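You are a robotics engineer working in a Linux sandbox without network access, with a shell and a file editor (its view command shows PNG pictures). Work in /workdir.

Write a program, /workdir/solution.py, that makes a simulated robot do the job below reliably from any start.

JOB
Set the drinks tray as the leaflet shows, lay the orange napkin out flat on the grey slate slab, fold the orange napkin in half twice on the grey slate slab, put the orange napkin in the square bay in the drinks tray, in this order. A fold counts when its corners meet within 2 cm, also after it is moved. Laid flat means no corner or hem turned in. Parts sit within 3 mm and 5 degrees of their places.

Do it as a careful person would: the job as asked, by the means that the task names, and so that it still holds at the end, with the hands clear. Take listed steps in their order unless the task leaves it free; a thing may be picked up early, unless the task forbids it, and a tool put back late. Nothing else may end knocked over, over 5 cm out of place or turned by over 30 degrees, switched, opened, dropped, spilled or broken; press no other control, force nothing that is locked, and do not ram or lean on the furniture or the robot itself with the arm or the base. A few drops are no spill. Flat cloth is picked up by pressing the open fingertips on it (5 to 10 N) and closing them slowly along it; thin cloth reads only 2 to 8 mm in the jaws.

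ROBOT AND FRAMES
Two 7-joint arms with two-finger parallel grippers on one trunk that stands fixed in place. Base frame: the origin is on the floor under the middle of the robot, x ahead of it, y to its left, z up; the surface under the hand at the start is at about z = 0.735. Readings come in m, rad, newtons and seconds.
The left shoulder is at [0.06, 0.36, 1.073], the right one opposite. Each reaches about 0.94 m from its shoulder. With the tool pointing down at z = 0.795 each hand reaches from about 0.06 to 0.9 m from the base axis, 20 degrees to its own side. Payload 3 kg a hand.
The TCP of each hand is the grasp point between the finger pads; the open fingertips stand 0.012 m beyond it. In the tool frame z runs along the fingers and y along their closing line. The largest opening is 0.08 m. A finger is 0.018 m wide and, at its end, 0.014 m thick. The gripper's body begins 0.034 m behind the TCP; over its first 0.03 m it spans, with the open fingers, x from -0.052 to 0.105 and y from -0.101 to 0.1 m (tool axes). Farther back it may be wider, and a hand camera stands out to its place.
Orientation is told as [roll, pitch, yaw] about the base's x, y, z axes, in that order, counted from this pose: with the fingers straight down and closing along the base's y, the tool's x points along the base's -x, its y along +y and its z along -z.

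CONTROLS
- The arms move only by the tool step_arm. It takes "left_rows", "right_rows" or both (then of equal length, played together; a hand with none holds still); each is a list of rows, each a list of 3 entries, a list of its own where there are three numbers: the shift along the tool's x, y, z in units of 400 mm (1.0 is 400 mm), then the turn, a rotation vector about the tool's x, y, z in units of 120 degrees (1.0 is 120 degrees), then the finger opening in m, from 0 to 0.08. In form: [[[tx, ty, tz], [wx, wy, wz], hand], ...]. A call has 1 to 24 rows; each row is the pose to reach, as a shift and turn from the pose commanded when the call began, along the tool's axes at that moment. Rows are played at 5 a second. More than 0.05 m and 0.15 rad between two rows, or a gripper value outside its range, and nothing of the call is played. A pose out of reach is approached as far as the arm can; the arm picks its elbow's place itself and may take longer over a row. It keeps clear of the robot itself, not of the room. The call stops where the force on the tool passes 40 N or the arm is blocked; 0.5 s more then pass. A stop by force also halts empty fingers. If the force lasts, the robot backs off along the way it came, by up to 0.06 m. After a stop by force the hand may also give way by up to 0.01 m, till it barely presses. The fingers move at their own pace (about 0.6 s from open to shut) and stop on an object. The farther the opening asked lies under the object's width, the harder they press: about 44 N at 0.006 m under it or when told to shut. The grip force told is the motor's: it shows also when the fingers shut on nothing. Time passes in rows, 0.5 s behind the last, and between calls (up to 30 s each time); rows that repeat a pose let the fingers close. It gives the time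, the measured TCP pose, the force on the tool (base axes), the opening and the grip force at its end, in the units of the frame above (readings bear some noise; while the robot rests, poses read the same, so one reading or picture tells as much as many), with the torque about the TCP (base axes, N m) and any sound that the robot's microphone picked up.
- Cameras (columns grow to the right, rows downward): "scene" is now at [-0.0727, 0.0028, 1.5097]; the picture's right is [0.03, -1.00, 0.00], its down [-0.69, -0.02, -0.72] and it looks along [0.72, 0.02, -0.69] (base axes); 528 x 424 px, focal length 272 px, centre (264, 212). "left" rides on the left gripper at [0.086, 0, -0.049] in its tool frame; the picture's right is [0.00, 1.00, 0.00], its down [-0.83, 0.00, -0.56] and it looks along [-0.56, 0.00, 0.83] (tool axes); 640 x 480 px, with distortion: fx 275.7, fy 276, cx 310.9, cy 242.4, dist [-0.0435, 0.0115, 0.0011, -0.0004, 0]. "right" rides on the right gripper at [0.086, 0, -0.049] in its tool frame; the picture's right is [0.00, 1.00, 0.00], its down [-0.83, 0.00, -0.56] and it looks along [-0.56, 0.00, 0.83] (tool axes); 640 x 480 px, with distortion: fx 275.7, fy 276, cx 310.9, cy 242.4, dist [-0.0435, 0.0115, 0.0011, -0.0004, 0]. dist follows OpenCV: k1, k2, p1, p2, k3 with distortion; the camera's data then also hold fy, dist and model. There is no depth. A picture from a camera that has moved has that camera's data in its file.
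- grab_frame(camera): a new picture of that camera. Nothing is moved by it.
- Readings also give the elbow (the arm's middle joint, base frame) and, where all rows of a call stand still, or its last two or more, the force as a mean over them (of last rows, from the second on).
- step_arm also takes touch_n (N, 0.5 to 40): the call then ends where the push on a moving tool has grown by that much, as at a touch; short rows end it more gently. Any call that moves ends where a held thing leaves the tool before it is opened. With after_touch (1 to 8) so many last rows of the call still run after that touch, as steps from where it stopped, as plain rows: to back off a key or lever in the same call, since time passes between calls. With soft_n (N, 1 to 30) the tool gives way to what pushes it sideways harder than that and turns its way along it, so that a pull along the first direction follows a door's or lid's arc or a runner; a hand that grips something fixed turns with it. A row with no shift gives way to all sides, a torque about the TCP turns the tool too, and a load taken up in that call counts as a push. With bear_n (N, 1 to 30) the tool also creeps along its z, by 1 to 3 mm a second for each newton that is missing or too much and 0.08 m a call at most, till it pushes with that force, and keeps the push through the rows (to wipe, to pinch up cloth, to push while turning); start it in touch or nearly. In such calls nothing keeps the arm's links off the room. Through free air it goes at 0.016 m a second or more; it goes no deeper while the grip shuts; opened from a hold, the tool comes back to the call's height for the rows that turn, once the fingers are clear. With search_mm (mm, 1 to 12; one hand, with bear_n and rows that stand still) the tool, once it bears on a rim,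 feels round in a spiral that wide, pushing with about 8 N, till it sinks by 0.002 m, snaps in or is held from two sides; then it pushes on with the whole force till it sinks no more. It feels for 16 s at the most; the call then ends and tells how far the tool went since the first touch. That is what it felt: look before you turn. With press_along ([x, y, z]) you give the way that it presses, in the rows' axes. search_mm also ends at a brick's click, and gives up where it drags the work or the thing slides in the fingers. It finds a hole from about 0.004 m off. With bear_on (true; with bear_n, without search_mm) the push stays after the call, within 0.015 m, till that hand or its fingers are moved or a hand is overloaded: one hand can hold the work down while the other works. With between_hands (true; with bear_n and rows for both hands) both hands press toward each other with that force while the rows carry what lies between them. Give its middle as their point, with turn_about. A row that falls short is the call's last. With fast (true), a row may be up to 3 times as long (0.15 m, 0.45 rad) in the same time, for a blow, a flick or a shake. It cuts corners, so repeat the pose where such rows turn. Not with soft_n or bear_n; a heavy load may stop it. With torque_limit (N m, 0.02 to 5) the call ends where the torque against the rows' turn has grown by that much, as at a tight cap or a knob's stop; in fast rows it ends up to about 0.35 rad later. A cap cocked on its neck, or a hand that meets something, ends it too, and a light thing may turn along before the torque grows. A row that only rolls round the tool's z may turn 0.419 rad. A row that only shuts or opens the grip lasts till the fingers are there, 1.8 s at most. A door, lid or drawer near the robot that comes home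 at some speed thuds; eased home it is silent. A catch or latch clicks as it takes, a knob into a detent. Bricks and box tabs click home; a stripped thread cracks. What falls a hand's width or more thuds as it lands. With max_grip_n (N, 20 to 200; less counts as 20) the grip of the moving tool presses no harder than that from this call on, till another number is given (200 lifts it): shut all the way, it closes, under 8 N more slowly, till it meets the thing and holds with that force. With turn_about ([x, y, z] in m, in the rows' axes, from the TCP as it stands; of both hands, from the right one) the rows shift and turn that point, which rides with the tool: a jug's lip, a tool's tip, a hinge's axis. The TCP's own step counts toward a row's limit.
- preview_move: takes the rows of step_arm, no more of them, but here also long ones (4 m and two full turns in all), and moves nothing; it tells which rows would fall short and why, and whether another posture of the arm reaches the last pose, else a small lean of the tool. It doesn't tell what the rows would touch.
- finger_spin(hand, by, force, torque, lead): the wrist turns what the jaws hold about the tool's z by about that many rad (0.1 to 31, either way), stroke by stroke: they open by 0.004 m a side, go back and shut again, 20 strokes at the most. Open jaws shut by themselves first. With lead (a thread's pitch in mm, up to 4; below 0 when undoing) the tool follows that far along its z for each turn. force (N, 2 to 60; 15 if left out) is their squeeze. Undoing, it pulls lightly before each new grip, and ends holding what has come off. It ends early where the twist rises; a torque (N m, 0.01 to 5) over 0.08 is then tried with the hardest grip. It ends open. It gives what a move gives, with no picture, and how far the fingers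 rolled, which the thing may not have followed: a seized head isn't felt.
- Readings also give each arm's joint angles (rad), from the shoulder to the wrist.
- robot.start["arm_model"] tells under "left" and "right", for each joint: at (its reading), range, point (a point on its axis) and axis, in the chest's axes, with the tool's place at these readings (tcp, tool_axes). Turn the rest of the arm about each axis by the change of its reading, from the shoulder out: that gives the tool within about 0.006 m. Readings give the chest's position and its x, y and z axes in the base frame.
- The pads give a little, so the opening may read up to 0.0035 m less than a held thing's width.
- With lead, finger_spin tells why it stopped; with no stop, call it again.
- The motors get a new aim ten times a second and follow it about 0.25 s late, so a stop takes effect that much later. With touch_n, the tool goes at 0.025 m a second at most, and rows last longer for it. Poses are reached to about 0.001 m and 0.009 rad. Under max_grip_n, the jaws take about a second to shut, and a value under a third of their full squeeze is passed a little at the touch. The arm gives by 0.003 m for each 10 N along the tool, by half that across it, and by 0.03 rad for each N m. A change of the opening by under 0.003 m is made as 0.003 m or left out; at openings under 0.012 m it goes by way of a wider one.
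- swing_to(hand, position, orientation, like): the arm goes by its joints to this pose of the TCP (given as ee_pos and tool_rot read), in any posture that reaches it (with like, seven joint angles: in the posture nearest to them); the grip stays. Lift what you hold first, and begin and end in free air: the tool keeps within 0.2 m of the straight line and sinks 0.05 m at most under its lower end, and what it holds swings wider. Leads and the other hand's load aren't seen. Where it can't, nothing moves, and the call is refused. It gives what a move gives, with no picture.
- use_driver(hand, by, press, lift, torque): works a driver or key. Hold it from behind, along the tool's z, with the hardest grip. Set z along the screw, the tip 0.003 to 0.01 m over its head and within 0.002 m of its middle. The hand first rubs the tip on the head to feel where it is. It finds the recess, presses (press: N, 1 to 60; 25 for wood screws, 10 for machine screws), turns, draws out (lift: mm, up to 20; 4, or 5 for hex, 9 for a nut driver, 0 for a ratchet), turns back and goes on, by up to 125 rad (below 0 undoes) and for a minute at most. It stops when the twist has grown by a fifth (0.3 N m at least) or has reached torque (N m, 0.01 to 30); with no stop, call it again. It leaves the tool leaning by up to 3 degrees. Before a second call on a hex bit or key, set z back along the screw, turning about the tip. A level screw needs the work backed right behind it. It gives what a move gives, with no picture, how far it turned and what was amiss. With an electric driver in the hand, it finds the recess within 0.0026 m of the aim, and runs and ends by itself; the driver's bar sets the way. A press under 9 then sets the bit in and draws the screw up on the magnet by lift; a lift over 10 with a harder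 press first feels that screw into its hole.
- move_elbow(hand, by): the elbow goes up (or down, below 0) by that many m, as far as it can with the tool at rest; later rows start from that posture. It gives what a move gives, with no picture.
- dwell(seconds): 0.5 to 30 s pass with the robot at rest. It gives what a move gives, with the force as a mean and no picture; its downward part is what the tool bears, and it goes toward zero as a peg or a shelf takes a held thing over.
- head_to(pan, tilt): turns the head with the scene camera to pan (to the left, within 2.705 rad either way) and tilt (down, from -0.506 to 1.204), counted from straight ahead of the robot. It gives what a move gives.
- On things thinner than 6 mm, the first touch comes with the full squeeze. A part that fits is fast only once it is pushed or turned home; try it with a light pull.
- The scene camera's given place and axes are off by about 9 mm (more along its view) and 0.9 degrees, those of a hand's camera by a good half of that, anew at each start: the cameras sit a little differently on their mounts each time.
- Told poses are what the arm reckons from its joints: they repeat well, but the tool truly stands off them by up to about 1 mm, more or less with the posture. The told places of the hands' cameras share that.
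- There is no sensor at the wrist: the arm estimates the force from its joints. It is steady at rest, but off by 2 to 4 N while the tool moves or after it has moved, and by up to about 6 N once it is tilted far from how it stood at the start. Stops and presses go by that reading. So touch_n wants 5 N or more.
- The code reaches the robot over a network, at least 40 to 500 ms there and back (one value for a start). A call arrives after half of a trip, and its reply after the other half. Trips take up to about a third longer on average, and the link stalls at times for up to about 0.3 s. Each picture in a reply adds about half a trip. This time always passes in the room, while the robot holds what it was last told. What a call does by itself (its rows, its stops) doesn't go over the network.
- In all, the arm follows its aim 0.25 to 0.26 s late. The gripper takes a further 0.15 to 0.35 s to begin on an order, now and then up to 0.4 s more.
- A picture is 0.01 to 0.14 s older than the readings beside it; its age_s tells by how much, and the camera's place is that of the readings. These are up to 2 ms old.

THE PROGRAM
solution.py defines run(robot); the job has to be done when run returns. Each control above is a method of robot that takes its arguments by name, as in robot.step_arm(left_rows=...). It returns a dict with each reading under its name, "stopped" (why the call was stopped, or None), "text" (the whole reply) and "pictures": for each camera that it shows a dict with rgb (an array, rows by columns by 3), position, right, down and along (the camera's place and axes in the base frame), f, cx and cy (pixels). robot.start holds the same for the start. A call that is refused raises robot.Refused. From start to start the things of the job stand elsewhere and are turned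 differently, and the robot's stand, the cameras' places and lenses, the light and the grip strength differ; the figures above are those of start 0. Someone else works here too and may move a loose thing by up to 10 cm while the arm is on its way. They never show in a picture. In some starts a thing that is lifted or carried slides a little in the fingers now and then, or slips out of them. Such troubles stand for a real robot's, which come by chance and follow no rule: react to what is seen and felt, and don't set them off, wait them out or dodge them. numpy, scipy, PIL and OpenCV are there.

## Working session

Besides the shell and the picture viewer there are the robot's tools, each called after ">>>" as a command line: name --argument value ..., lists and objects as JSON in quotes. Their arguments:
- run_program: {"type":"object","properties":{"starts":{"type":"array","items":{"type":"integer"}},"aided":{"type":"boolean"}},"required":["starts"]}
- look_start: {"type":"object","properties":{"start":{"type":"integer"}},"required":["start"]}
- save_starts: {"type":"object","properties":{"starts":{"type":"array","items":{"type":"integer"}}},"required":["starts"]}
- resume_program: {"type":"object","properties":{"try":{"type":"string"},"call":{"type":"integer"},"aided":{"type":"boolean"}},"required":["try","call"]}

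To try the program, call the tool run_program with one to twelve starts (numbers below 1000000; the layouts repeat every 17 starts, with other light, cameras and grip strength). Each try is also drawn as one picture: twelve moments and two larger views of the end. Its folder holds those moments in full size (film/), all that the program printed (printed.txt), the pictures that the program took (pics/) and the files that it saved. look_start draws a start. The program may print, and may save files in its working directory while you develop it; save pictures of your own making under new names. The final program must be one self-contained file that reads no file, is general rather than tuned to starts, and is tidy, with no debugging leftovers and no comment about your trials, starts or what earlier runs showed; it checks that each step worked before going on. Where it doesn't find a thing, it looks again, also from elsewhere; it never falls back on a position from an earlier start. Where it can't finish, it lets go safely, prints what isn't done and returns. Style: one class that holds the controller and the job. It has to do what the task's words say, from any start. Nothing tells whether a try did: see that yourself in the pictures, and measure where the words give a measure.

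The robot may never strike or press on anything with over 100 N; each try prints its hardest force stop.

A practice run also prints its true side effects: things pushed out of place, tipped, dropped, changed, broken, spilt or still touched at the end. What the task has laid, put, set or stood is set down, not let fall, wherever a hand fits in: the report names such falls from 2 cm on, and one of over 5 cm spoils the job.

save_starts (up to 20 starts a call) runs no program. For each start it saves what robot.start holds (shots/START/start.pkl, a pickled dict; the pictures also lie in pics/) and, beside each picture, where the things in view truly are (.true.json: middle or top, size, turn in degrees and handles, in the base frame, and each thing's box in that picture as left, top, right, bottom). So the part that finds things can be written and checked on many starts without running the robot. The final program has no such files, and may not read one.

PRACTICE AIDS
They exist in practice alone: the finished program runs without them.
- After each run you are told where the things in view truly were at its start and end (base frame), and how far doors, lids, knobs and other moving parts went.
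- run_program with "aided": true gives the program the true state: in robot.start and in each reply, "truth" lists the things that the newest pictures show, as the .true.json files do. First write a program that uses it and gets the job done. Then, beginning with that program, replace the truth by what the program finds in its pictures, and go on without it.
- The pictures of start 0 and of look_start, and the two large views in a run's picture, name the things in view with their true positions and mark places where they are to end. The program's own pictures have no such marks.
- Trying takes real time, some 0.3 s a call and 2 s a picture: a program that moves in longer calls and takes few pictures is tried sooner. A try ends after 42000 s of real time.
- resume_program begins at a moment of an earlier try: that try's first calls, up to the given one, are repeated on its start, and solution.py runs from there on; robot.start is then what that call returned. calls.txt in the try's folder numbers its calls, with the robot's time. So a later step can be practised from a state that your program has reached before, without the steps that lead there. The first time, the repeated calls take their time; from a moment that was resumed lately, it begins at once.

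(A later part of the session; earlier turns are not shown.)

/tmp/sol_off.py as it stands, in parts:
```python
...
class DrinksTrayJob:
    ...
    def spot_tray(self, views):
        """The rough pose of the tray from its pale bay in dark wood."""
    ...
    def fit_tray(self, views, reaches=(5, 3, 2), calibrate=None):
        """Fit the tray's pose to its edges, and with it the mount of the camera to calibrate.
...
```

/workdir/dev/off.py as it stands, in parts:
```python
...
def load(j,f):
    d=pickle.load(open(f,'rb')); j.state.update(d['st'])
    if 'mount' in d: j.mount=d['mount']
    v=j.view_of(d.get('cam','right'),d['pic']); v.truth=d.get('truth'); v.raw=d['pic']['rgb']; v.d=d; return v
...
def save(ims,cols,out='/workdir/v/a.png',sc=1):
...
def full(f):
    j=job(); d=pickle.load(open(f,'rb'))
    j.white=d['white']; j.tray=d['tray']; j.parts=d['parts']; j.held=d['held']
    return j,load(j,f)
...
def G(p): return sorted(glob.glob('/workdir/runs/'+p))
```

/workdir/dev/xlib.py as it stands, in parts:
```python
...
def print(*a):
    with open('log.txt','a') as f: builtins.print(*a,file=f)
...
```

```bash
cd /workdir && cat dev/p6_tray.py; tail -30 runs/035_start52/log.txt | cut -c1-220
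```

```text
    # ----------------------------------------------------------- taking stock

    def tour(self, hand):
        """Pictures of the tray and the table round it from this hand's side."""
        self.make_room_for(hand)
        views = []
        for x, y, z, yaw, pitch in TOURS[hand] if self.mount[hand].any() else CLOSE_LOOKS[hand] + TOURS[hand]:
            self.travel(hand, (x, self.tray[1] + y, z + 0.08 * bool(self.held[hand])), attitude(yaw, pitch), None if self.held[hand] else 0.08)
            views.append(self.look(hand))
        return views

    def locate_tray(self, views):
        """Find the tray in one hand's pictures and, the first time, the mount of that hand's camera from it."""
        hand = views[0].camera
        mount, rough = self.mount[hand], self.spot_tray(views)
        calibrate = None if mount.any() else hand
        fits = []
        for angle in (rough[2], rough[2] + np.pi) if calibrate else (self.tray[2],):
            self.tray, self.mount[hand] = np.append(self.on_tray(BAY_MIDDLE, rough) - BAY_MIDDLE[0] * heading(angle), angle), mount
            self.follow_tray()
            fits.append((np.median(self.fit_tray(views, (18, 10, 5), calibrate)), self.tray, self.mount[hand]))
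        _, self.tray, self.mount[hand] = max(fits, key=lambda fit: fit[0])
        for view in views:
            self.mask_fingers(view)
        if np.median(self.fit_tray(views, (3, 2), calibrate)) < 0.5:
            raise Unfinished("the tray is not found")
        self.follow_tray()
        if calibrate:
            self.balance_colours(views)

    def survey(self):
        """Find the tray, the leaflet, the parts that sit in their places and the loose ones."""
        self.parts = [part for part in self.parts if part.seat is not None]
        views = []
        for hand in HANDS:
            tour = self.tour(hand)
            self.locate_tray(tour)
            views += tour[-len(TOURS[hand]):]
        self.find_leaflet(views)
        self.find_heap(views)
        seated = [goal for goal in self.goals() if self.sits_well(views, goal)]
        self.parts = [goal for goal in self.goals() if any(top.seat == goal.seat and top.foot[2] >= goal.foot[2] for top in seated)]
        for kind in COUNTS:
            if self.missing(kind):
                self.parts += self.detect(views, kind, self.missing(kind))
        for kind in BLOBS:
            for point in self.blobs(views, kind, self.missing(kind) + 2) if self.missing(kind) else ():
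                part = self.fit_tumbled(self.inspect(point), kind, point)
                least = 0.33 if np.any(length((self.heap - point)[:, :2]) < 0.02) else 0.15
                new = all(length(self.middle(part) - self.middle(other)) > 0.02 for other in self.of_kind(kind))
                if new and part.quality > 0.5 and part.quality * part.vote > least:
                    self.parts.append(part)
                if not self.missing(kind):
                    break

    def missing(self, kind):
        return COUNTS[kind] - len(self.of_kind(kind))

    def of_kind(self, kind):
        return [part for part in self.parts if part.kind == kind]

    def follow_tray(self):
        for part in self.parts:
            if part.seat is not None:
                part.foot[:2] = self.on_tray(part.seat)

    # ---------------------------------------------------------- choosing grips

    @staticmethod
    def grip_poses(part, pitches, yaws):
        """The tool's poses for grips on the part with these angles to its axis."""
        pitches, yaws = (angles.ravel() for angles in np.meshgrid(pitches, yaws, indexing="ij"))
        slant = np.minimum(np.abs(pitches), 1.3)
        heights = GRIPS[part.kind][0] + 0.012 * np.cos(slant) + 0.009 * np.sin(slant)
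        axes = rotation(swing(UP, part.axis)) @ Rotation.from_euler("yz", np.c_[pitches, yaws]).as_matrix() @ FINGERS_DOWN
        short = 0.004 * ramp(slant, 0.4, 0.7)
        return part.foot + (heights - short * np.cos(slant))[:, None] * part.axis - short[:, None] * axes[..., 2], axes

    def grip_costs(self, hand, part, spread):
        """For each pitch and yaw, how cramped and awkward a grip on the part is."""
        positions, axes = self.grip_poses(part, PITCHES, YAWS)
        opening = GRIPS[part.kind][1] + spread
        lean, twist = self.lean_and_twist(hand, positions, axes)
        twist = np.abs(twist - self.easy_yaw(hand, positions))
        spare = np.minimum(self.spare_reach(hand, positions, axes), self.spare_reach(hand, positions + 0.06 * UP, axes))
        tips = positions[:, 2] - np.abs(axes[:, 2]) @ [0.009, opening / 2 + 0.014, 0.012]
        possible = (spare > 0.003) & (spare < 0.5) & (twist < 2.7) & (length(lean) < 1.3)
        possible &= (tips > self.surface_points(part)[:, 2].min() + 0.001) & (SIDE[hand] * positions[:, 1] > -0.24)
        costs = np.full(len(positions), np.inf)
        if possible.any():
            room = self.clearance(hand, positions[possible], axes[possible], opening, self.obstacles(part))
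            grazing_view = ramp((axes @ GAZE)[:, 2], -0.8, -0.45)
            awkward = 0.8 * length(lean) ** 2 + 0.5 * grazing_view + 0.4 * ramp(spare, 0.02, 0.0) + 0.3 * ramp(twist, 2.3, 2.7) + 0.02 * twist
            costs[possible] = 8 * np.exp(-room / 0.005) + awkward[possible]
        return costs.reshape(len(PITCHES), len(YAWS))

    def plan_move(self, part, goal, known):
        """The cheapest hand, pitch and yaws to take the part and put it at the goal."""
        plans = []
        for hand in HANDS:
            for end in (part, goal):
                if (hand, id(end)) not in known:
                    known[hand, id(end)] = self.grip_costs(hand, end, 0.016 if end.seat is None else 0.008)
            wheeling = 0.2 * np.abs(np.sin(PITCHES))[:, None, None] * wrap(YAWS[:, None] - YAWS) ** 2 * (part.axis @ goal.axis > 0.99)
            total = known[hand, id(part)][:, :, None] + known[hand, id(goal)][:, None, :] + wheeling
            pitch, take, put = np.unravel_index(total.argmin(), total.shape)
            plans.append(SimpleNamespace(cost=1.0 + total.min(), hand=hand, part=part, goal=goal, pitch=PITCHES[pitch], take=YAWS[take], put=YAWS[put]))
        return min(plans, key=lambda plan: plan.cost)

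    def halfway_spots(self, part, margin):
        """Free places in front of the tray and in its bay where the part can be put down, the roomiest first."""
        places = self.grid((0.55, self.tray[1] - 0.2), (0.82, 0.14), 0.01).reshape(-1, 2)
        inside = self.in_tray(places)
        in_bay = np.all(np.abs(inside - BAY_MIDDLE) < BAY_HALF - margin, axis=1)
        others = np.concatenate([self.heap] + [self.surface_points(other) for other in self.parts if other is not part])[:, :2]
        room = length(places[:, None] - others).min(axis=1)
        score = np.where((room > margin) & (in_bay | (np.abs(inside[:, 1]) > TRAY_HALF[1] + margin)), np.minimum(room, margin + 0.03), -1.0)
        score -= 0.05 * length(places - [0.6, 0.0])
        spots = []
        while score.max() > 0 and len(spots) < 3:
            best = score.argmax()
            spots.append(at(places[best], TRAY_FLOOR if in_bay[best] else TABLE))
            score[length(places - places[best]) < 0.08] = -1.0
        return spots

    def plan_step(self, candidates, goal):
        """The move to the goal or, where new grips on the way are easier, the first move of that way."""
        known = {}
        direct = min((self.plan_move(part, goal, known) for part in candidates), key=lambda plan: (plan.cost, -plan.part.axis[2]))
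        part, ways = direct.part, [(direct.cost, direct)]
        if direct.cost > 3.5:
            radius, height = PROFILES[part.kind].max(axis=0)
            standing = [self.part(part.kind, spot) for spot in self.halfway_spots(part, 0.04)]
            lying = [self.part(part.kind, spot + radius * UP - axis * height / 2, axis)
                     for spot in (self.halfway_spots(part, max(0.04, height / 2 + 0.01)) if part.axis[2] < 0.8 else ())
                     for axis in at(heading(YAWS[::6]), 0.0)]
            everything, self.parts = self.parts, [other for other in self.parts if other is not part]
            onward = [(0.0, goal)]
            for stops in (standing, lying):
                may_roll = [stop.axis[2] < 0.5 and stop.foot[2] < TRAY_FLOOR + radius - 0.001 for stop in stops]
                onward += [(2 * risk + min(rest + self.plan_move(stop, then, known).cost for rest, then in onward), stop)
                           for risk, stop in zip(may_roll, stops)]
            ways = [(rest + plan.cost, plan) for rest, stop in onward for plan in [self.plan_move(part, stop, known)]]
            self.parts = everything
        cost, plan = min(ways, key=lambda way: way[0])
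        if cost > 60:
            raise Unfinished(f"the hands cannot get at the {goal.kind}")
        return plan

    # --------------------------------------------------------- setting the tray

    def carried(self, hand, pose=None):
        """The held part as it is in the room when the tool has this pose."""
        position, axes = pose or self.pose(hand)
        held = self.held[hand]
        return self.part(held.kind, position + axes @ held.foot, axes @ held.axis)

    def note_held(self, hand, part):
        position, axes = self.pose(hand)
        self.held[hand] = self.part(part.kind, (part.foot - position) @ axes, part.axis @ axes)

    def see_again(self, hand, part, span):
        """Correct a loose part's place from a new picture; False if it is not there."""
        upright = part.axis[2] > 0.95
        freedoms = SLIDING if upright else np.vstack([SLIDING, self.pivoting(part, self.middle(part), UP)])
        hidden = PROFILES["ring"][-1, 1] if part.kind == "stopper" and upright else 0.0
        seen = self.fit_part([self.look(hand)], part, span, freedoms, hidden)
        if seen.quality > 0.45:
            part.foot, part.axis = seen.foot, seen.axis
        return seen.quality > 0.45

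    def take(self, plan):
        """Grip the part; False if it is not there."""
        hand, part, width = plan.hand, plan.part, GRIPS[plan.part.kind][1]

        def grip():
            return [pose[0] for pose in self.grip_poses(part, plan.pitch, plan.take)]

        self.make_room_for(hand)
        above = self.surface_points(part)[:, 2].max() + 0.03
        if self.travel(hand, at(grip()[0], above), grip()[1], width + 0.016) or not self.see_again(hand, part, 0.007):
            return False
        self.move(hand, at(grip()[0], above), grip()[1])
        self.move(hand, *grip(), step=0.005, touch_n=7)
        if self.pose(hand)[0][2] > grip()[0][2] + 0.004 or not self.see_again(hand, part, 0.004):
            return False
        self.move(hand, *grip())
        self.fingers(hand, [width + 0.008, width + 0.002, width - 0.004, 0.0])
        if abs(self.width(hand) - width) > 0.007:
            self.fingers(hand, [width + 0.016])
            return False
        self.parts = [other for other in self.parts if other is not part]
        self.see_again(hand, part, 0.003)
        self.note_held(hand, part)
        return True

    def holds(self, hand):
        return self.width(hand) > GRIPS[self.held[hand].kind][1] / 2

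    def bring(self, hand, position, axes):
        """Travel with the held part; False if it is lost on the way or the hand does not get there."""
        for _ in range(3):
            if self.travel(hand, position, axes):
                self.fingers(hand, [0.0] * 2)
            if not self.holds(hand) or length(self.pose(hand)[0] - position) < 0.015:
                return self.holds(hand)
        return False

    def check_held(self, view, hidden=0.0):
        """Follow the held part if it has clearly slid or turned between the pads."""
        part, (position, axes) = self.carried(view.camera), view.tool
        freedoms = np.vstack([axes.T[::2] @ FLOATING, self.pivoting(part, position, axes[:, 1])])
        still = self.fit_part([view], part, 0.0005, axes.T[1:2] @ FLOATING, hidden)
        moved = max((self.fit_part([view], part, span, freedoms, hidden) for span in (0.003, 0.007, 0.012)), key=lambda fit: fit.quality)
        if moved.quality > max(0.55, still.quality + 0.2):
            self.note_held(view.camera, moved)

    def pose_for(self, hand, goal, axes):
        """The tool's pose near these axes that brings the held part to the goal."""
        held = self.held[hand]
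        axes = rotation(swing(axes @ held.axis, goal.axis)) @ axes
        return goal.foot - axes @ held.foot, axes

    def aim_at_seat(self, view, goal):
        """Correct the goal from a picture taken over it; False if the tray is not where it was."""
        self.paint_part(view, view.free, self.carried(view.camera), 0, 0.003)
        before = self.tray
        if self.fit_tray([view], (6, 3, 2))[0] < 0.4:
            self.tray = before
            return False
        self.follow_tray()
        goal.foot[:2] = self.on_tray(goal.seat)
        return True

    def put(self, plan):
        """Set the held part down at the plan's goal; False if it is lost or does not go in."""
        hand, goal = plan.hand, plan.goal
        depth = CLOSES[goal.kind][1] if goal.kind in CLOSES else TRAY_TOP - TRAY_FLOOR
        axes = self.grip_poses(goal, plan.pitch, plan.put)[1][0]
        for reach in (4, 6, 9):
            position, axes = self.pose_for(hand, goal, axes)
            if not self.bring(hand, position + (depth + 0.02) * UP, axes):
                return False
            view = self.look(hand)
            self.check_held(view)
            if goal.seat is not None and not self.aim_at_seat(view, goal):
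                self.locate_tray(self.tour(hand))
                goal.foot[:2] = self.on_tray(goal.seat)
                if not self.bring(hand, self.pose_for(hand, goal, axes)[0] + (depth + 0.02) * UP, axes):
                    return False
            position, axes = self.pose_for(hand, goal, axes)
            self.move(hand, position + (depth + 0.005) * UP, axes, step=0.01)
            self.move(hand, position + (depth + 0.003) * UP, axes)
            self.move(hand, position - 0.006 * UP, axes, step=0.003, touch_n=6)
            if self.holds(hand) and goal.seat is not None and self.pose(hand)[0][2] > position[2] + 0.0015:
                self.fingers(hand, [0.0] * 3, bear_n=8, search_mm=reach, press_along=(-UP @ axes).tolist())
                self.check_held(self.look(hand), depth)
            if not self.holds(hand):
                return False
            if self.middle(self.carried(hand))[2] < self.middle(goal)[2] + min(0.005, depth / 2):
                self.let_go(hand, goal)
                return True
        return False

    def let_go(self, hand, part):
        self.fingers(hand, [GRIPS[part.kind][1] + 0.008] * 2)
        self.held[hand] = None
        self.parts.append(part)
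        self.move(hand, self.pose(hand)[0] + 0.04 * UP, step=0.02)

    def sits_well(self, views, part):
        depth = CLOSES[part.kind][1] if part.kind in CLOSES else TRAY_TOP - TRAY_FLOOR
        views = [view for view in views if self.in_sight(view, self.project(view, self.middle(part)[None]), self.unhidden(view, part))[0]]
        if not views or self.colour_vote(views, part) < 0.25:
            return False
        fits = [self.fit_part([view], part, 0.003, SLIDING, depth + 0.001) for view in views]
        return np.median([fit.quality for fit in fits]) > 0.55 and length(np.median([fit.foot for fit in fits], axis=0) - part.foot) < 0.0036

    def confirm(self, plan):
        """See that a part just let go sits in its place, pressing a closure home if it stands proud."""
        hand, part = plan.hand, plan.goal
        if self.sits_well([self.look(hand)], part):
            return True
        if part.kind in CLOSES:
            axes = self.pose(hand)[1]
            top = part.foot + PROFILES[part.kind][-1, 1] * UP - 0.012 * axes[:, 2]
            self.move(hand, top + 0.025 * UP, axes, 0.0)
            self.move(hand, top - 0.01 * UP, step=0.003, touch_n=15)
            self.move(hand, top + 0.03 * UP, step=0.02)
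        views = self.inspect(self.middle(part), 2)
        self.fit_tray(views)
        self.follow_tray()
        if not self.sits_well(views, part):
            part.seat = None
        return part.seat is not None

    def goals(self):
        """The parts as the leaflet shows them, in its order."""
        goals = []
        for closure, (base, depth) in CLOSES.items():
            for kind, rise in ((base, 0.0), (closure, PROFILES[base][-1, 1] - depth)):
                goals.append(self.part(kind, at(self.on_tray(SEATS[base][0]), TRAY_FLOOR + rise), seat=SEATS[base][0]))
        far_first = sorted(SEATS["glass"], key=lambda seat: seat[0] / 2 - self.on_tray(seat)[0])
        return goals + [self.part("glass", at(self.on_tray(seat), TRAY_FLOOR), seat=seat) for seat in far_first]

    def open_goals(self):
        return [goal for goal in self.goals() if all(part.seat != goal.seat for part in self.of_kind(goal.kind))]

    def seat_part(self, goal):
        """Bring a part to its seat; False if it is not found, is lost or does not sit well."""
        for _ in range(5):
            goal.foot[:2] = self.on_tray(goal.seat)
            candidates = [part for part in self.of_kind(goal.kind) if part.seat is None]
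            for part in candidates:
                if length(part.foot - goal.foot) < 0.003 and part.axis[2] > 0.995:
                    part.foot, part.axis, part.seat = goal.foot, UP, goal.seat
                    return True
            plan = self.plan_step(candidates, goal) if candidates else None
            if not plan or not self.take(plan):
                return False
            if not self.put(plan):
                self.put_back(plan)
                return False
            if plan.goal is goal:
                return self.confirm(plan)
        return False

    def put_back(self, plan):
        """Return a part that would not go in to where it was taken from."""
        plan.goal, plan.put = plan.part, plan.take
        if self.holds(plan.hand) and not self.put(plan) and self.holds(plan.hand):
            raise Unfinished(f"the {plan.part.kind} cannot be set down")
        self.held[plan.hand] = None

    def set_tray(self):
        """Fill the seats, taking stock anew after anything unforeseen and at the end."""
        self.tray = self.spot_tray([self.view_of("scene", self.robot.start["pictures"]["scene"])])
        self.survey()
        for _ in range(10):
            for goal in self.open_goals():
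                if not self.seat_part(goal):
                    break
            self.survey()
            if not self.open_goals():
                return
        raise Unfinished("the tray lacks its " + ", ".join(goal.kind for goal in self.open_goals()))
PLAN glass right cost 1.1 [ 0. 82. 38.] [0.5883 0.0489 0.735 ] [ 0.7212 -0.1658  0.744 ]  454.4
   fit 77 glass [1.1 0.5 0. ] [0. 0. 0.] q 0.70 err [0.5 0.4 0.1]
   fit 78 glass [0.1 0.8 0. ] [0. 0. 0.] q 0.70 err [0.5 1.2 0.1]
   fit 79 glass [0.2 0.  0. ] [0. 0. 0.] q 0.73 err [0.7 1.2 0.1]
 take True 468.1 524.9 [0.5894, 0.0496, 0.7824] [0.0, -0.001, 1.442] [-0.2, -1.1, -0.4] 0.0378 44.9  []
   fit 80 glass [ 0.2 -0.3 -0. ] [0. 0. 0.] q 0.58 err [ 1.5  0.6 -0.4]
   fit 80 glass [-0.4 -0.3  0.5] [-1.4 -1.  -0. ] q 0.61 err [0.2 0.1 0.1]
   fit 80 glass [-0.5 -0.4  0.4] [ 1.   0.7 -0. ] q 0.57 err [ 1.2  0.8 -0. ]
   fit 80 glass [-1.1 -0.8  2.2] [-2.1 -1.6 -0.1] q 0.57 err [-0.8 -0.7  1.8]
   tray 80 [ 0.4 -0.1 -0.3] [0.89]
  !right [0.3 0.6 4.8] 476.4 535.0 [0.7213, -0.1655, 0.7902] [-0.002, -0.003, 0.658] [-0.3, -0.2, -0.7] 0.0378 44.5 stopped in row 8 (right hand): the force on the tool changed by as muc []
 put True [0.6 0.1 1.1] 479.0 537.6 [0.7208, -0.166, 0.8301] [-0.002, -0.003, 0.658] [0.2, -1.2, -2.0] 0.0448 0.0  []
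   fit 81 glass [-1.3 -0.9  0. ] [0. 0. 0.] q 0.80 err [-0.7 -0.8  1.1]
PLAN glass right cost 1.1 [-2. 60. 53.] [ 0.8067 -0.3102  0.735 ] [ 0.7226 -0.2219  0.744 ]  479.0
   fit 82 glass [0.3 1.1 0. ] [0. 0. 0.] q 0.81 err [1.  0.9 0.1]
   fit 83 glass [0.4 0.8 0. ] [0. 0. 0.] q 0.76 err [1.4 1.7 0.1]
   fit 84 glass [ 0.8 -0.7  0. ] [0. 0. 0.] q 0.75 err [1.2 1.  0.1]
 take True 491.3 551.5 [0.808, -0.309, 0.782] [0.0, -0.045, 1.052] [0.5, 0.8, -0.8] 0.035 44.7  []
   fit 85 glass [-0.5  0.4 -0. ] [ 0. -0. -0.] q 0.66 err [ 1.1  1.7 -0.2]
   fit 85 glass [-1.6 -2.1  1.6] [ 4.5  5.9 -0.5] q 0.61 err [2.1 2.  1.1]
   fit 85 glass [-1.7 -2.2  1.8] [ 4.6  5.9 -0.5] q 0.60 err [2.  1.9 1.3]
   fit 85 glass [-0.5 -0.7  0.4] [ 2.   2.6 -0.1] q 0.61 err [2.  1.9 0.1]
   tray 85 [-0.1  0.1  1. ] [0.91]
  !right [0.6 0.3 4.9] 499.0 561.3 [0.723, -0.2215, 0.7899] [-0.005, -0.042, 0.913] [0.2, 0.0, -0.8] 0.035 45.0 stopped in row 8 (right hand): the force on the tool changed by as muc []
 put True [0.6 1.2 1.1] 501.4 563.6 [0.7224, -0.2219, 0.8299] [-0.005, -0.042, 0.913] [1.0, -0.5, -1.4] 0.0449 0.1  []
   fit 86 glass [-0.7 -1.4  0. ] [0. 0. 0.] q 0.80 err [-0.  -0.2  1.1]
   tray 91 [-13.2 -19.4   4.5] [0.13 0.08 0.15 0.13 0.16]
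   tray 91 [ 0.3  0.6 -4.6] [0.12 0.1  0.22 0.19 0.17]
Not done: set the drinks tray, lay the napkin out flat, fold the napkin twice, put the napkin in the bay (the tray is not found)
END
```

```bash
cd /workdir; tail -5 runs/035_start58/log.txt | cut -c1-220; ls runs/035_start52 | head -20; cat dev/off.py; cat dev/xlib.py dev/xp.py
```

```text
   fit 65 glass [-1.2 -1.8  0. ] [0. 0. 0.] q 0.81 err [ 0.5 -0.5  1.1]
   tray 70 [  8.5 -13.3 185. ] [0.07 0.18 0.16 0.18 0.11]
   tray 70 [ 0.1 -0.1 -0.5] [0.14 0.26 0.22 0.25 0.13]
Not done: set the drinks tray, lay the napkin out flat, fold the napkin twice, put the napkin in the bay (the tray is not found)
END
001sv.pkl
002sv.pkl
003sv.pkl
004sv.pkl
005sv.pkl
006sv.pkl
007sv.pkl
008sv.pkl
009sv.pkl
010sv.pkl
011sv.pkl
012sv.pkl
013sv.pkl
014sv.pkl
015sv.pkl
016sv.pkl
017sv.pkl
018sv.pkl
019sv.pkl
020sv.pkl
import glob,pickle,sys,os
src=''.join(open(f).read() for f in sorted(glob.glob('/workdir/dev/p[0-9]*.py')))
open('/tmp/sol_off.py','w').write(src)
exec(compile(src,'/tmp/sol_off.py','exec'),globals())
np.set_printoptions(precision=4,suppress=True,linewidth=200)
SURVEY=[0,1,19,3,5,6,24,9,10,28,12,13]
def job():
    return DrinksTrayJob(SimpleNamespace(start=pickle.load(open('/workdir/shots/0/start.pkl','rb'))))
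def load(j,f):
    d=pickle.load(open(f,'rb')); j.state.update(d['st'])
    if 'mount' in d: j.mount=d['mount']
    v=j.view_of(d.get('cam','right'),d['pic']); v.truth=d.get('truth'); v.raw=d['pic']['rgb']; v.d=d; return v
def truth(vs,name):
    o={}
    for v in vs:
        for t in v.truth:
            if t['name'].endswith(name): o[str(t)]=t
    return list(o.values())
def save(ims,cols,out='/workdir/v/a.png',sc=1):
    ims=[np.clip(i,0,255).astype(np.uint8) for i in ims]
    ims=[np.dstack([i]*3) if i.ndim==2 else i for i in ims]
    H=max(i.shape[0] for i in ims);W=max(i.shape[1] for i in ims)
    ims=[cv2.copyMakeBorder(i,0,H-i.shape[0]+1,0,W-i.shape[1]+1,0) for i in ims]
    while len(ims)%cols: ims.append(ims[0]*0)
    im=np.vstack([np.hstack(ims[i:i+cols]) for i in range(0,len(ims),cols)])[:,:,::-1]
    if sc!=1: im=cv2.resize(im,None,fx=sc,fy=sc,interpolation=cv2.INTER_AREA if sc<1 else cv2.INTER_CUBIC)
    cv2.imwrite(out,im)
def label(im,t):
    im=np.ascontiguousarray(np.clip(im,0,255).astype(np.uint8)); cv2.putText(im,t,(2,11),0,0.38,(0,0,0),3); cv2.putText(im,t,(2,11),0,0.38,(255,255,0),1); return im
NAMES={'decanter':'decanter','stopper':'glass stopper','pot':'olive pot','lid':'pot lid','glass':'liqueur glass','ring':'stopper ring'}
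def trueparts(j,vs):
    return [j.part(k,[*t['centre'][:2],t['foot_top_z'][0]]) for k,n in NAMES.items() for t in truth(vs,n)]
def survey(s):
    cal=pickle.load(open('/workdir/dev/cal.pkl','rb'))
    j=job(); j.mount=cal[s][0]; j.tray=cal[s][1]['right']
    vs=[load(j,f) for f in sorted(glob.glob(f'/workdir/runs/006_start{s}/*.pkl'))]
    j.balance_colours(vs[:5]); j.balance_colours(vs[5:8])
    return j,vs
def full(f):
    j=job(); d=pickle.load(open(f,'rb'))
    j.white=d['white']; j.tray=d['tray']; j.parts=d['parts']; j.held=d['held']
    return j,load(j,f)
def dots(im,P,c,sc=1):
    for q in P: cv2.circle(im,tuple(np.round(np.clip((q+0.5)*sc-0.5,-9999,9999)).astype(int).tolist()),1 if sc>1.5 else 0,c,-1)
def overlay(j,v,parts=None,sc=1):
    im=cv2.resize(v.raw,None,fx=sc,fy=sc,interpolation=cv2.INTER_CUBIC)
    for p in (j.parts+([j.carried(v.camera)] if j.held.get(v.camera) else []) if parts is None else parts):
        try: dots(im,j.outline(v,p)[1],(255,0,255),sc)
        except Exception as e: pass
    P=j.tray_edges(v,False)[0]; dots(im,j.project(v,at(j.on_tray(P),P[:,2])),(0,255,255),sc)
    return im
def G(p): return sorted(glob.glob('/workdir/runs/'+p))

import pickle, time, builtins
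def print(*a):
    with open('log.txt','a') as f: builtins.print(*a,file=f)
np.set_printoptions(precision=4,suppress=True,linewidth=200)
class X(DrinksTrayJob):
    t0=time.time(); n=0
    def log(s,m,h='left'):
        print(m,s.state['time_s'],round(time.time()-s.t0,1),s.state[h+'_ee_pos'],s.state[h+'_tool_rot'],s.state[h+'_ft_force'],s.state[h+'_width'],s.state[h+'_grasp_force'],(s.state['stopped'] or '')[:70],[l for l in s.state['text'].split('\n') if 'reach' in l or 'sound' in l or 'search' in l or 'felt' in l])
    def snap(s,c,name=''):
        rep=s.robot.grab_frame(camera=c)
        s.n+=1
        pickle.dump(dict(mount=s.mount,white=s.white,tray=s.tray,parts=s.parts,held=s.held,pic=rep['pictures'][c],cam=c,truth=rep.get('truth'),st={k:v for k,v in s.state.items() if k not in('pictures',)}),open(f'{s.n:03d}{name}.pkl','wb'))
        if 'truth' in rep: s.state['truth']=rep['truth']
        return rep
    def nap(s):
        return [t for t in s.state['truth'] if 'napkin' in t['name']][0]
    def corners(s): return np.array(s.nap()['own_corners'])
    def yawto(s,h,p,yaw,pitch=0,opening=None,step=0.04):
        p0,R=s.pose(h); e=Rotation.from_matrix(R@FINGERS_DOWN).as_euler('xyz')
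        mid=lambda q: bearing(q-s.shoulder[h])-SIDE[h]*0.785
        p=np.array(p,float)
        y0=mid(p0)+wrap(e[2]-mid(p0)); y1=mid(p)+wrap(yaw-mid(p))
        return s.through(h,[(p0+(p-p0)*k,attitude(y0+(y1-y0)*k,e[1]+(pitch-e[1])*k,e[0]*(1-k))) for k in (1/3,2/3,1)],opening,step)
    def xpinch(s,h,xy,yaw,pitch=0,w=0.04,force=7,z0=0.765):
        s.yawto(h,at(xy,0.82),yaw,pitch,w); s.move(h,at(xy,z0))
        s.move(h,at(xy,0.735),step=0.005,touch_n=6); s.log('touch',h)
        s.fingers(h,[w,w]+list(np.arange(w-0.005,0.004,-0.005))+[0,0],bear_n=force)
        s.fingers(h,[0]); s.log('pinch',h)
    def play(s,paths,**o):
        r=super().play(paths,**o); s.left_to_go={h:np.round((s.pose(h)[0]-p[-1][0])*1e3,1) for h,p in paths.items()}
        if r or 'search_mm' in o or 'reach' in s.state['text'] or 'sound' in s.state['text']:
            for h in paths: s.log(f'  !{h} {s.left_to_go[h]}',h)
        return r
    tag=''
    def look(s,c):
        return s.view_of(c,s.snap(c,s.tag)['pictures'][c])
    NAMES={'decanter':'decanter','stopper':'glass stopper','pot':'olive pot','lid':'pot lid','glass':'liqueur glass','ring':'stopper ring'}
    def err(s,p):
        T=[t for t in s.state.get('truth') or [] if t['name'].endswith(s.NAMES[p.kind])]
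        if not T: return None
        c=p.foot+p.axis*PROFILES[p.kind][-1,1]/2
        return np.round(min((c-t['centre'] for t in T),key=length)*1e3,1)
    def survey(s):
        s.tag='sv'; super().survey(); print('SURVEY',s.state['time_s'],s.tray,' '.join(f"{p.kind[:3]}({p.foot[0]:.2f},{p.foot[1]:.2f}){getattr(p,'vote',0)*getattr(p,'quality',0):.2f}" for p in s.parts))
    def plan_step(s,c,g):
        p=super().plan_step(c,g); print('PLAN',g.kind,p.hand,f'cost {p.cost:.1f}',np.round(np.degrees([p.pitch,p.take,p.put])),p.part.foot,p.goal.foot,'' if p.goal is g else f'RELAY {p.goal.axis}',s.state['time_s']); return p
    def take(s,p):
        s.tag='t'+p.part.kind; r=super().take(p); s.log(f' take {r}',p.hand); return r
    def put(s,p):
        s.tag='p'+p.part.kind; r=super().put(p); s.log(f' put {r} {s.err(p.goal)}',p.hand); return r
    def fit_part(s,views,part,*a,**k):
        r=super().fit_part(views,part,*a,**k)
        if s.tag!='sv': print('   fit',s.n,r.kind,np.round((r.foot-part.foot)*1e3,1),np.round(np.degrees(r.axis-part.axis),1),f'q {r.quality:.2f} err',s.err(r))
        return r
    def fit_tray(s,*a,**k):
        t=s.tray; r=super().fit_tray(*a,**k); print('   tray',s.n,np.round((s.tray-t)*1e3,1),np.round(r,2)); return r
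    def fit_tumbled(s,v,k,c):
        t=time.time(); r=super().fit_tumbled(v,k,c); T=[t for t in s.state.get('truth') or [] if t['name'].endswith(s.NAMES[k])]
        T=min(T,key=lambda t:length(t['centre']-c),default={})
        print('TUMBLED',s.n,k,c,r.axis,f'q {r.quality:.2f} v {r.vote:.2f}',s.err(r),'tilt',round(np.degrees(np.arccos(r.axis[2]))),T.get('tilt'),round(time.time()-t)); return r
    def sits_well(s,v,p):
        r=super().sits_well(v,p)
        if (len(v)<3 and (not r or len(v)==2)) or (len(v)>2 and r!=any(q.kind==p.kind and q.seat==p.seat for q in s.parts) and p.kind!='pot'): print('SITS',s.n,p.kind,r,s.err(p))
        return r
    def check_held(s,v,*a):
        h=s.held[v.camera]; super().check_held(v,*a)
        if s.held[v.camera] is not h: print('SLID',s.n,h.kind,(s.held[v.camera].foot-h.foot)*1e3,s.err(s.carried(v.camera)))
import glob,traceback
class XP(X):
    def look(s,c):
        v=super().look(c)
        if s.slab is not None: s.ntop=s.n; s.tell(s.tag)
        return v
    def tell(s,tag):
        try:
            n=s.nap(); C=s.corners()
            print('SHOT',s.n,tag,s.state['time_s'],'open',n['lies_open'],'top',n['top_z'],np.round((C-[0,0,TABLE])*1e3).astype(int).tolist(),'sides',np.round(length(C-np.roll(C,1,0))*1e3))
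        except Exception as e: print('SHOT',s.n,tag,'no truth')
    def mark(s,a,b):
        f=glob.glob(f'{s.ntop:03d}*.pkl')[0]; d=pickle.load(open(f,'rb')); d.setdefault('marks',[]).append((a,b)); pickle.dump(d,open(f,'wb'))
    def survey_napkin(s):
        s.tag='top'; n=super().survey_napkin(); s.tag='mid'
        print(f'NAP {n.share:.2f}',n.whole.astype(int),np.round(length(n.sides)*1e3).astype(int)); return n
    def pinch(s,h,spot,axes,*a):
        d=axes[:2,1]*s.opening[h]/2; s.mark(spot-d,spot+d)
        try: super().pinch(h,spot,axes,*a)
        finally: s.log('pinch',h)
    def drag(s,a,b,*k): s.mark(a,b); super().drag(a,b,*k)
    def hang(s,*a):
        r=super().hang(*a); print(f'SPAN {r:.3f}'); n=s.ntop; s.tag='hang'; s.look('scene'); s.tag='mid'; s.ntop=n; return r
    ROUNDS=16; ntop=0
    def study(s,cams):
        n=s.ntop; s.tag='study'
        for c in cams: s.look(c)
        s.tag='mid'; s.ntop=n
    def corner_below(s,*a):
        s.tag='low'
        try: return super().corner_below(*a)
        finally: s.tag='mid'
    def gaps(s,m):
        C=s.corners(); D=length(C[:,None]-C[None]); print('GAPS',m,np.sort(np.round(D[np.triu_indices(4,1)]*1e3).astype(int)))
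    def note(s,m):
        if isinstance(m,Exception): print('MISHAP',m,[f.name for f in traceback.extract_tb(m.__traceback__)][1:],s.state['time_s'])
        else: print('NOTE',*m)
    def find_slab(s,v):
        super().find_slab(v); print('INIT',s.slab.ravel(),s.stage,s.state['time_s']); s.keep()
    def prepare(s):
        try: s.set_tray()
        except Unfinished as e: print('TRAY',e); raise
        s.tag='start'; s.find_slab(s.view_from_above(np.array([0.69,s.tray[1]+0.37])))
        print('INIT',s.slab.ravel(),s.stage,s.state['time_s']); s.keep()
    KEEP=('mount','white','tray','parts','leaflet','heap','slab','stage')
    def keep(s): pickle.dump({k:getattr(s,k) for k in s.KEEP},open('state.pk','wb'))
    @classmethod
    def resume(cls,robot,run):
        st=pickle.load(open(sorted(glob.glob(f'/workdir/runs/{run}/*.pkl'))[0],'rb'))['st']; st.update({k:v for k,v in robot.start.items() if k!='pictures'})
        st.update(robot.dwell(seconds=0.5))
        s=cls(SimpleNamespace(start=st)); s.robot=robot; s.__dict__.update(pickle.load(open(f'/workdir/runs/{run}/state.pk','rb'))); s.keep()
        s.opening={h:0.0 if s.width(h)<0.012 else min(0.08,s.width(h)) for h in HANDS}; print('INIT'); return s
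def guarded(f):
    def run(robot):
        try: f(robot)
        except Exception: print('CRASH',traceback.format_exc()[-700:])
    return run
```

```bash
cd /workdir && cat dev/p5_plan.py dev/p7_clothvision.py; cat dev/xf.py dev/x11.py
```

```text
    # ------------------------------------------------------ reach and clearance

    def wrist(self, hand, positions, axes):
        """Where the wrist is for these poses of the tool, with the arm as little stretched as can be."""
        along = axes[..., 2]
        flange = positions - WRIST_BACK * along
        home = at(self.shoulder[hand] - flange, 0.0)
        return flange + WRIST_ASIDE * unit(home - np.sum(home * along, axis=-1)[..., None] * along)

    def spare_reach(self, hand, positions, axes):
        return ARM_LENGTH - length(self.wrist(hand, positions, axes) - self.shoulder[hand])

    def within_reach(self, hand, position, axes):
        short = max(0.0, 0.002 - self.spare_reach(hand, position, axes))
        return position + short * unit(at(self.shoulder[hand] - position, 0.0)), axes

    def easy_yaw(self, hand, position):
        """The yaw at which the last joint is in the middle of its range."""
        return bearing(position - self.shoulder[hand]) - SIDE[hand] * np.pi / 4

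    def surface_points(self, part):
        profile = PROFILES[part.kind]
        levels = np.union1d(profile[:, 1], np.arange(0, profile[-1, 1], 0.012))
        circle = heading(np.linspace(0, 2 * np.pi, 16, endpoint=False))
        return self.to_room(part, np.concatenate([at(np.interp(z, profile[:, 1], profile[:, 0]) * circle, z) for z in levels]))

    def obstacles(self, leave_out=None):
        deck = self.grid(-TRAY_HALF, TRAY_HALF + 0.002, 0.017)
        deck = at(self.on_tray(deck[np.any(np.abs(deck - BAY_MIDDLE) > BAY_HALF - 0.002, axis=-1)]), TRAY_TOP)
        return np.concatenate([deck, self.leaflet, self.heap] + [self.surface_points(p) for p in self.parts if p is not leave_out])

    def clearance(self, hand, positions, axes, opening, points):
        """For each of the tool's poses, the gap between the hand and the table or the nearest point."""
        points = points[length(points - positions.mean(axis=0)) < 0.33]
        points = np.vstack([points, [[9.0, 9.0, 9.0]]]).astype(np.float32)
        x, y, z = np.moveaxis((points - positions[:, None].astype(np.float32)) @ axes.astype(np.float32), -1, 0)

        def outside(*gaps):
            depth = np.minimum(np.max(gaps, axis=0).min(axis=1), 0)
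            return np.sqrt(sum(np.maximum(gap, 0) ** 2 for gap in gaps).min(axis=1)) + depth

        def beyond(value, low, high):
            return np.abs(value - float(low + high) / 2) - float(high - low) / 2

        gaps = [outside(*(beyond(v, a, b) for v, a, b in zip((x, y, z), low, high))) for low, high in HAND_BOXES]
        gaps += [outside(np.hypot(x, y) - radius, beyond(z, low, high)) for radius, low, high in HAND_DRUMS]
        thickness = 0.015 + 0.012 * ramp(-z, 0.008, 0.022)
        gaps.append(1.6 * outside(np.abs(x) - 0.01, np.abs(np.abs(y) - (opening + thickness) / 2) - thickness / 2, beyond(z, -0.035, 0.012)))
        wrist = self.wrist(hand, positions, axes)
        for back in (0.0, 0.08, 0.16):
            joint = wrist + back * unit(self.shoulder[hand] - wrist)
            gaps += [length(points - joint[:, None]).min(axis=1) - 0.075, joint[:, 2] - 0.06 - TABLE]
        gaps.append(positions[:, 2] + (axes[:, 2] @ HAND_CORNERS.T).min(axis=1) - TABLE)
        return np.min(gaps, axis=0)

    def lean_and_twist(self, hand, position, axes):
        """The tool's lean as a rotation vector, and its yaw counted within the range of the last joint."""
        lean = swing(-UP, axes[..., 2])
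        yaw = bearing(-(rotation(-lean) @ axes)[..., 0])
        easy = self.easy_yaw(hand, position)
        return lean, easy + wrap(yaw - easy)

    def sweep(self, hand, start, end, count):
        """Poses from start to end that take the wrist the way round that it can go."""
        (lean0, yaw0), (lean1, yaw1) = self.lean_and_twist(hand, *start), self.lean_and_twist(hand, *end)
        return [self.within_reach(hand, start[0] + (end[0] - start[0]) * s,
                                  rotation(lean0 + (lean1 - lean0) * s) @ attitude(yaw0 + (yaw1 - yaw0) * s))
                for s in np.linspace(0, 1, count)]

    def travel(self, hand, position, axes, opening=None):
        """Rise as little as clears everything on the way, go over and sink to the pose."""
        position, (here, facing) = np.asarray(position, float), self.pose(hand)
        points = self.obstacles()
        lowest = max(here[2], position[2])
        for height in np.arange(lowest, max(lowest, 1.06) + 0.001, 0.015):
            route = self.sweep(hand, (at(here, height), facing), (at(position, height), axes), 16)
            if all(self.passes(hand, pose, points) for pose in route):
                break
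        rise = self.line(self.pose(hand), route[0], self.rows_needed(self.pose(hand), route[0], 0.03), self.opening[hand])
        opening = self.opening[hand] if opening is None else opening
        rows = sum(max(length(b[0] - a[0]) / 0.04, length(turn_between(a[1], b[1])) / 0.13) for a, b in zip(route, route[1:]))
        over = [(*pose, opening) for pose in self.sweep(hand, route[0], route[-1], int(rows) + 2)]
        sink = self.line(route[-1], (position, axes), self.rows_needed(route[-1], (position, axes), 0.025), opening)
        return self.play({hand: rise + over + over[-1:] + sink})

    def passes(self, hand, pose, points):
        if self.held[hand]:
            load = self.surface_points(self.carried(hand, pose))
            centre = load.mean(axis=0)
            under = length((points - centre)[:, :2]) < length((load - centre)[:, :2]).max() + 0.015
            if points[under, 2].max(initial=TABLE) + 0.012 > load[:, 2].min():
                return False
        return self.clearance(hand, pose[0][None], pose[1][None], 0.07, points)[0] > 0.018

    def park(self, hand):
        """Bring a hand out of the way, and its arm back to an easy posture."""
        rest = np.array([0.38, SIDE[hand] * 0.56, 1.03])
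        yaw = float(self.easy_yaw(hand, rest))
        if length(self.pose(hand)[0] - rest) > 0.02:
            self.travel(hand, rest, attitude(yaw))
        if length(self.pose(hand)[0] - rest) < 0.15 and np.abs(self.state[hand + "_joint angles"] - REST_POSTURE).max() > 0.5:
            with contextlib.suppress(self.robot.Refused):
                self.state.update(self.robot.swing_to(hand=hand, position=rest.tolist(), orientation=[0.0, 0.0, yaw], like=REST_POSTURE.tolist()))

    def make_room_for(self, hand):
        self.park(OTHER[hand])
        if abs(self.state[hand + "_joint angles"][2]) > 1.0 and not self.held[hand] and hand not in self.pinching:
            self.park(hand)

    def inspect(self, point, count=3, distance=0.25):
        """Pictures of a point from sides as different as one hand can get to."""
        hand = "left" if point[1] > 0.03 else "right"
        pitches, yaws = (angles.ravel() for angles in np.meshgrid([0.9, 0.6, 0.3, 0.1, -0.1], YAWS[::2]))
        axes = Rotation.from_euler("yz", np.c_[pitches, yaws]).as_matrix() @ FINGERS_DOWN
        positions, gazes = point - axes @ (EYE + distance * GAZE), axes @ GAZE
        twist = np.abs(self.lean_and_twist(hand, positions, axes)[1] - self.easy_yaw(hand, positions))
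        room = self.clearance(hand, positions, axes, 0.08, self.obstacles())
        merit = np.minimum(20 * self.spare_reach(hand, positions, axes), 0) - 10 * (twist > 2.7) - 10 * (room < 0.02) - 0.02 * twist
        self.make_room_for(hand)
        views, apart = [], 2.0 - gazes[:, 2]
        for _ in range(count):
            best = np.argmax(merit + apart)
            apart = np.minimum(apart, length(gazes - gazes[best]))
            self.travel(hand, positions[best], axes[best], 0.08)
            views.append(self.look(hand))
        return views


    # -------------------------------------------------------- seeing the napkin

    def find_slab(self, view):
        """The slab's low and high corner: the grey patch, with the napkin on it, left of the tray."""
        places = self.grid((0.45, self.tray[1]), (1.0, self.tray[1] + 0.7), 0.002)
        colours, seen = self.plan_view(view, at(places, TABLE))
        red, yellow, light = self.tones(view, colours)
        grey = seen & (red > -0.25) & (red + yellow < 0.08) & (light < -0.2)
        grey = self.largest(ndimage.binary_opening(grey, np.ones((5, 5))))
        self.slab = np.array([[places[grey][:, k][order].item() for k, order in enumerate(ends)]
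                              for ends in np.argsort(places[grey], axis=0)[[40, -40]]])
        tray_end = self.on_tray(TRAY_HALF * np.array([(1, 1), (1, -1), (-1, 1), (-1, -1)]))[:, 1].max()
        self.stage = np.array([self.slab[:, 0].mean(), (max(tray_end + 0.02, self.slab[0, 1]) + self.slab[1, 1]) / 2])
        beside = self.grid((self.slab[0, 0], self.slab[1, 1] + 0.028), self.slab[1] + (0.05, 0.2), 0.015).reshape(-1, 2)
        self.heap = np.concatenate([at(beside, TABLE + 0.01), at(beside, TABLE + 0.03), at(beside + (0, 0.07), TABLE + 0.05)])

    @property
    def edge(self):
        """How far ahead the table begins."""
        return self.slab[0, 0] - TABLE_MARGIN

    @staticmethod
    def largest(mask):
        labels, count = ndimage.label(mask)
        return labels == 1 + np.bincount(labels.ravel(), minlength=2)[1:].argmax()

    def in_bay(self, points, margin=0.0):
        return np.all(np.abs(self.in_tray(points) - BAY_MIDDLE) < BAY_HALF - margin, axis=-1)

    def see_napkin(self, view, height=TABLE + 0.002, area=None):
        """The napkin's outline, anticlockwise in steps of 2 mm."""
        low, high = self.slab + [[0.003 - TABLE_MARGIN, -0.14], [0.06, 0.1]] if area is None else area
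        places = self.grid(low, high, 0.001)
        colours, seen = self.plan_view(view, at(places, height))
        red, yellow, light = self.tones(view, colours)
        plain = np.all((places > self.slab[0] + 0.005) & (places < self.slab[1] - 0.005), axis=-1)
        plain &= np.any(np.abs(self.in_tray(places)) > TRAY_HALF + [0.03, 0.015], axis=-1)
        plain |= self.in_bay(places, 0.005)
        orange = np.where(plain, red > 0.25, ((red > 0.56) | (red > yellow + 0.24)) & (light > -0.55))
        mask = ndimage.binary_fill_holes(self.largest(ndimage.binary_opening(orange & seen, np.ones((3, 3)))))
        if mask.sum() < 3000:
            return None
        contour = max(cv2.findContours(mask.T.astype(np.uint8), cv2.RETR_EXTERNAL, cv2.CHAIN_APPROX_NONE)[0], key=len)[::-1, 0]
        contour = low + 0.001 * ndimage.gaussian_filter1d(contour.astype(float), 1.5, axis=0, mode="wrap")
        run = np.append(0.0, np.cumsum(length(np.diff(contour, axis=0))))
        outline = np.column_stack([np.interp(np.arange(0, run[-1], 0.002), run, values) for values in contour.T])
        napkin = SimpleNamespace(outline=outline, share=1e-6 * mask.sum() / NAPKIN ** 2, centre=places[mask].mean(axis=0),
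                                 corners=self.outline_corners(outline), points=self.quadrilateral(outline))
        napkin.sides = np.roll(napkin.points, -1, axis=0) - napkin.points
        napkin.whole = np.array([self.is_whole(outline, self.corner_near(napkin, point)) for point in napkin.points])
        return napkin

    @staticmethod
    def straight_run(points):
        """Direction and length of the straight stretch with which a piece of outline begins."""
        for count in range(8, len(points)):
            way = unit(points[count] - points[2])
            if np.abs((points[2:count] - points[2]) @ across(way)).max() > 0.0015 + 0.00004 * count:
                break
        return unit(points[min(count - 1, 20)] - points[2]), 0.002 * (count - 1)

    def outline_corners(self, outline):
        """The outline's sharp points, each with the two edges that leave it."""
        turn = wrap(bearing(np.roll(outline, -10, axis=0) - outline) - bearing(outline - np.roll(outline, 10, axis=0)))
        corners = []
        for index in np.flatnonzero((turn == ndimage.maximum_filter1d(turn, 15, mode="wrap")) & (turn > 0.7)):
            piece = outline.take(index + np.arange(-10, 11), axis=0, mode="wrap")
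            index += np.argmax(piece[5:-5] @ across(piece[0] - piece[-1])) - 5
            around = np.roll(outline, -index, axis=0)
            ways, runs = zip(self.straight_run(around), self.straight_run(np.roll(around[::-1], 1, axis=0)))
            corners.append(SimpleNamespace(index=index, point=around[0], ways=np.array(ways), runs=np.array(runs),
                                           meeting=self.meeting_point(around)))
        return corners

    def corner_near(self, napkin, point, reach=0.015):
        return min((c for c in napkin.corners if length(c.point - point) < reach), key=lambda c: length(c.point - point), default=None)

    @staticmethod
    def quadrilateral(outline):
        """The four points of an outline that enclose the most, anticlockwise from the near right one."""
        diagonals = heading(np.radians(cv2.minAreaRect(outline.astype(np.float32))[2] + np.arange(45, 360, 90)))
        points = outline[np.argmax(outline @ diagonals.T, axis=0)]
        for k in list(range(4)) * 2:
            points[k] = outline[np.argmax(outline @ across(points[k - 1] - points[k - 3]))]
        return np.roll(points, -points.sum(axis=1).argmin(), axis=0)

    @staticmethod
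    def is_whole(outline, corner):
        """Whether two straight hems run right up to this point and meet there squarely."""
        if corner is None:
            return False
        around = np.roll(outline, -corner.index, axis=0)
        starts, ways = around[[9, -9]], unit(around[[24, -24]] - around[[9, -9]])
        return abs(ways[0] @ ways[1]) < 0.26 and np.abs(np.sum((corner.point - starts) * across(ways), axis=1)).max() < 0.008

    @staticmethod
    def meeting_point(outline):
        """Where the hems would meet at the corner with which the outline begins, if its tip were not curled."""
        hems = outline[np.arange(9, 29) * [[1], [-1]]]
        normals = across(unit(hems[:, 10:].mean(axis=1) - hems[:, :10].mean(axis=1)))
        point = np.linalg.lstsq(normals, np.sum(normals * hems.mean(axis=1), axis=1), rcond=None)[0]
        return point if length(point - outline[0]) < 0.014 else outline[0]

    @staticmethod
    def depth_in(napkin, point):
        return cv2.pointPolygonTest(napkin.outline.astype(np.float32), point.tolist(), True)
class XF(XP):
    def rel(s,m,cams=None):
        s.study(sorted(s.pinching)[:1] if cams is None else cams); C=s.corners()
        for h in sorted(s.pinching):
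            p,a=s.pose(h); R=(C-p-0.012*a[:,2])@a*[1,SIDE[h],-1]*1e3
            print('REL',m,h,round(s.width(h)*1e3,1),[r.round().astype(int).tolist() for r in R if length(r)<70])
    def pairs(s,m):
        C=s.corners(); print('C',m,np.round((C-[0,0,TABLE])*1e3).astype(int).tolist(),'top',round((s.nap()['top_z']-TABLE)*1e3),'open',s.nap()['lies_open'],'gaps',np.sort(np.round(length(C[:,None]-C[None])[np.triu_indices(4,1)]*1e3).astype(int)))
    def survey_napkin(s):
        n=super().survey_napkin()
        if s.steps_done>1: s.pairs(s.n)
        return n
    def see_round(s,*a):
        s.tag='bay'; n=super().see_round(*a)
        if n: print(f'NAP {n.share:.2f}',n.whole.astype(int),np.round(length(n.sides)*1e3).astype(int)); s.pairs('bay')
        return n
def traced(name):
    def f(s,*a,**k):
        print('DO',name,s.n,s.state['time_s']); return getattr(XP,name)(s,*a,**k)
    setattr(XF,name,f)
for name in 'open_out take_near_corners lay_out draw_hem fold stow turn_napkin'.split(): traced(name)
def quiet(name):
    g=getattr(XF,name)
    def f(s,*a):
        try: g(s,*a)
        except (IndexError,KeyError,TypeError): print('no truth',a[0])
    setattr(XF,name,f)
quiet('rel'); quiet('pairs')
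@guarded
def run(robot):
    XF(robot).run(); print('END')
```

```bash
cd /workdir && cat > /tmp/t1.py <<'E'
exec(open('dev/off.py').read())
for r,n in (('035_start52',91),('035_start58',70)):
    fs=[G(f'{r}/{k:03d}*.pkl')[0] for k in range(n-4,n+1)]
    j,v=full(fs[0]); vs=[load(j,f) for f in fs]
    print(j.tray, j.spot_tray(vs))
    print(j.fit_tray(vs,(18,10,5)), j.tray)
    if r.endswith('52'): ims=[v.raw for v in vs[:3]]
    else: ims+=[v.raw for v in vs[:3]]
save(ims,3,sc=0.7)
E
python3 /tmp/t1.py
```

```text
[ 0.7836 -0.0587 -1.5522] [ 0.732   0.246  -2.7925]
[np.float64(0.8269230769230769), np.float64(0.9086021505376344), np.float64(0.9580152671755725), np.float64(0.9463087248322147), np.float64(0.7368421052631579)] [ 0.7828 -0.0588 -1.5541]
[ 0.7971 -0.0612 -1.6612] [ 0.752   0.23   -2.7925]
[np.float64(0.8549222797927462), np.float64(0.7371428571428571), np.float64(0.8366533864541833), np.float64(0.8922558922558923), np.float64(0.8909090909090909)] [ 0.7971 -0.0617 -1.6632]
```

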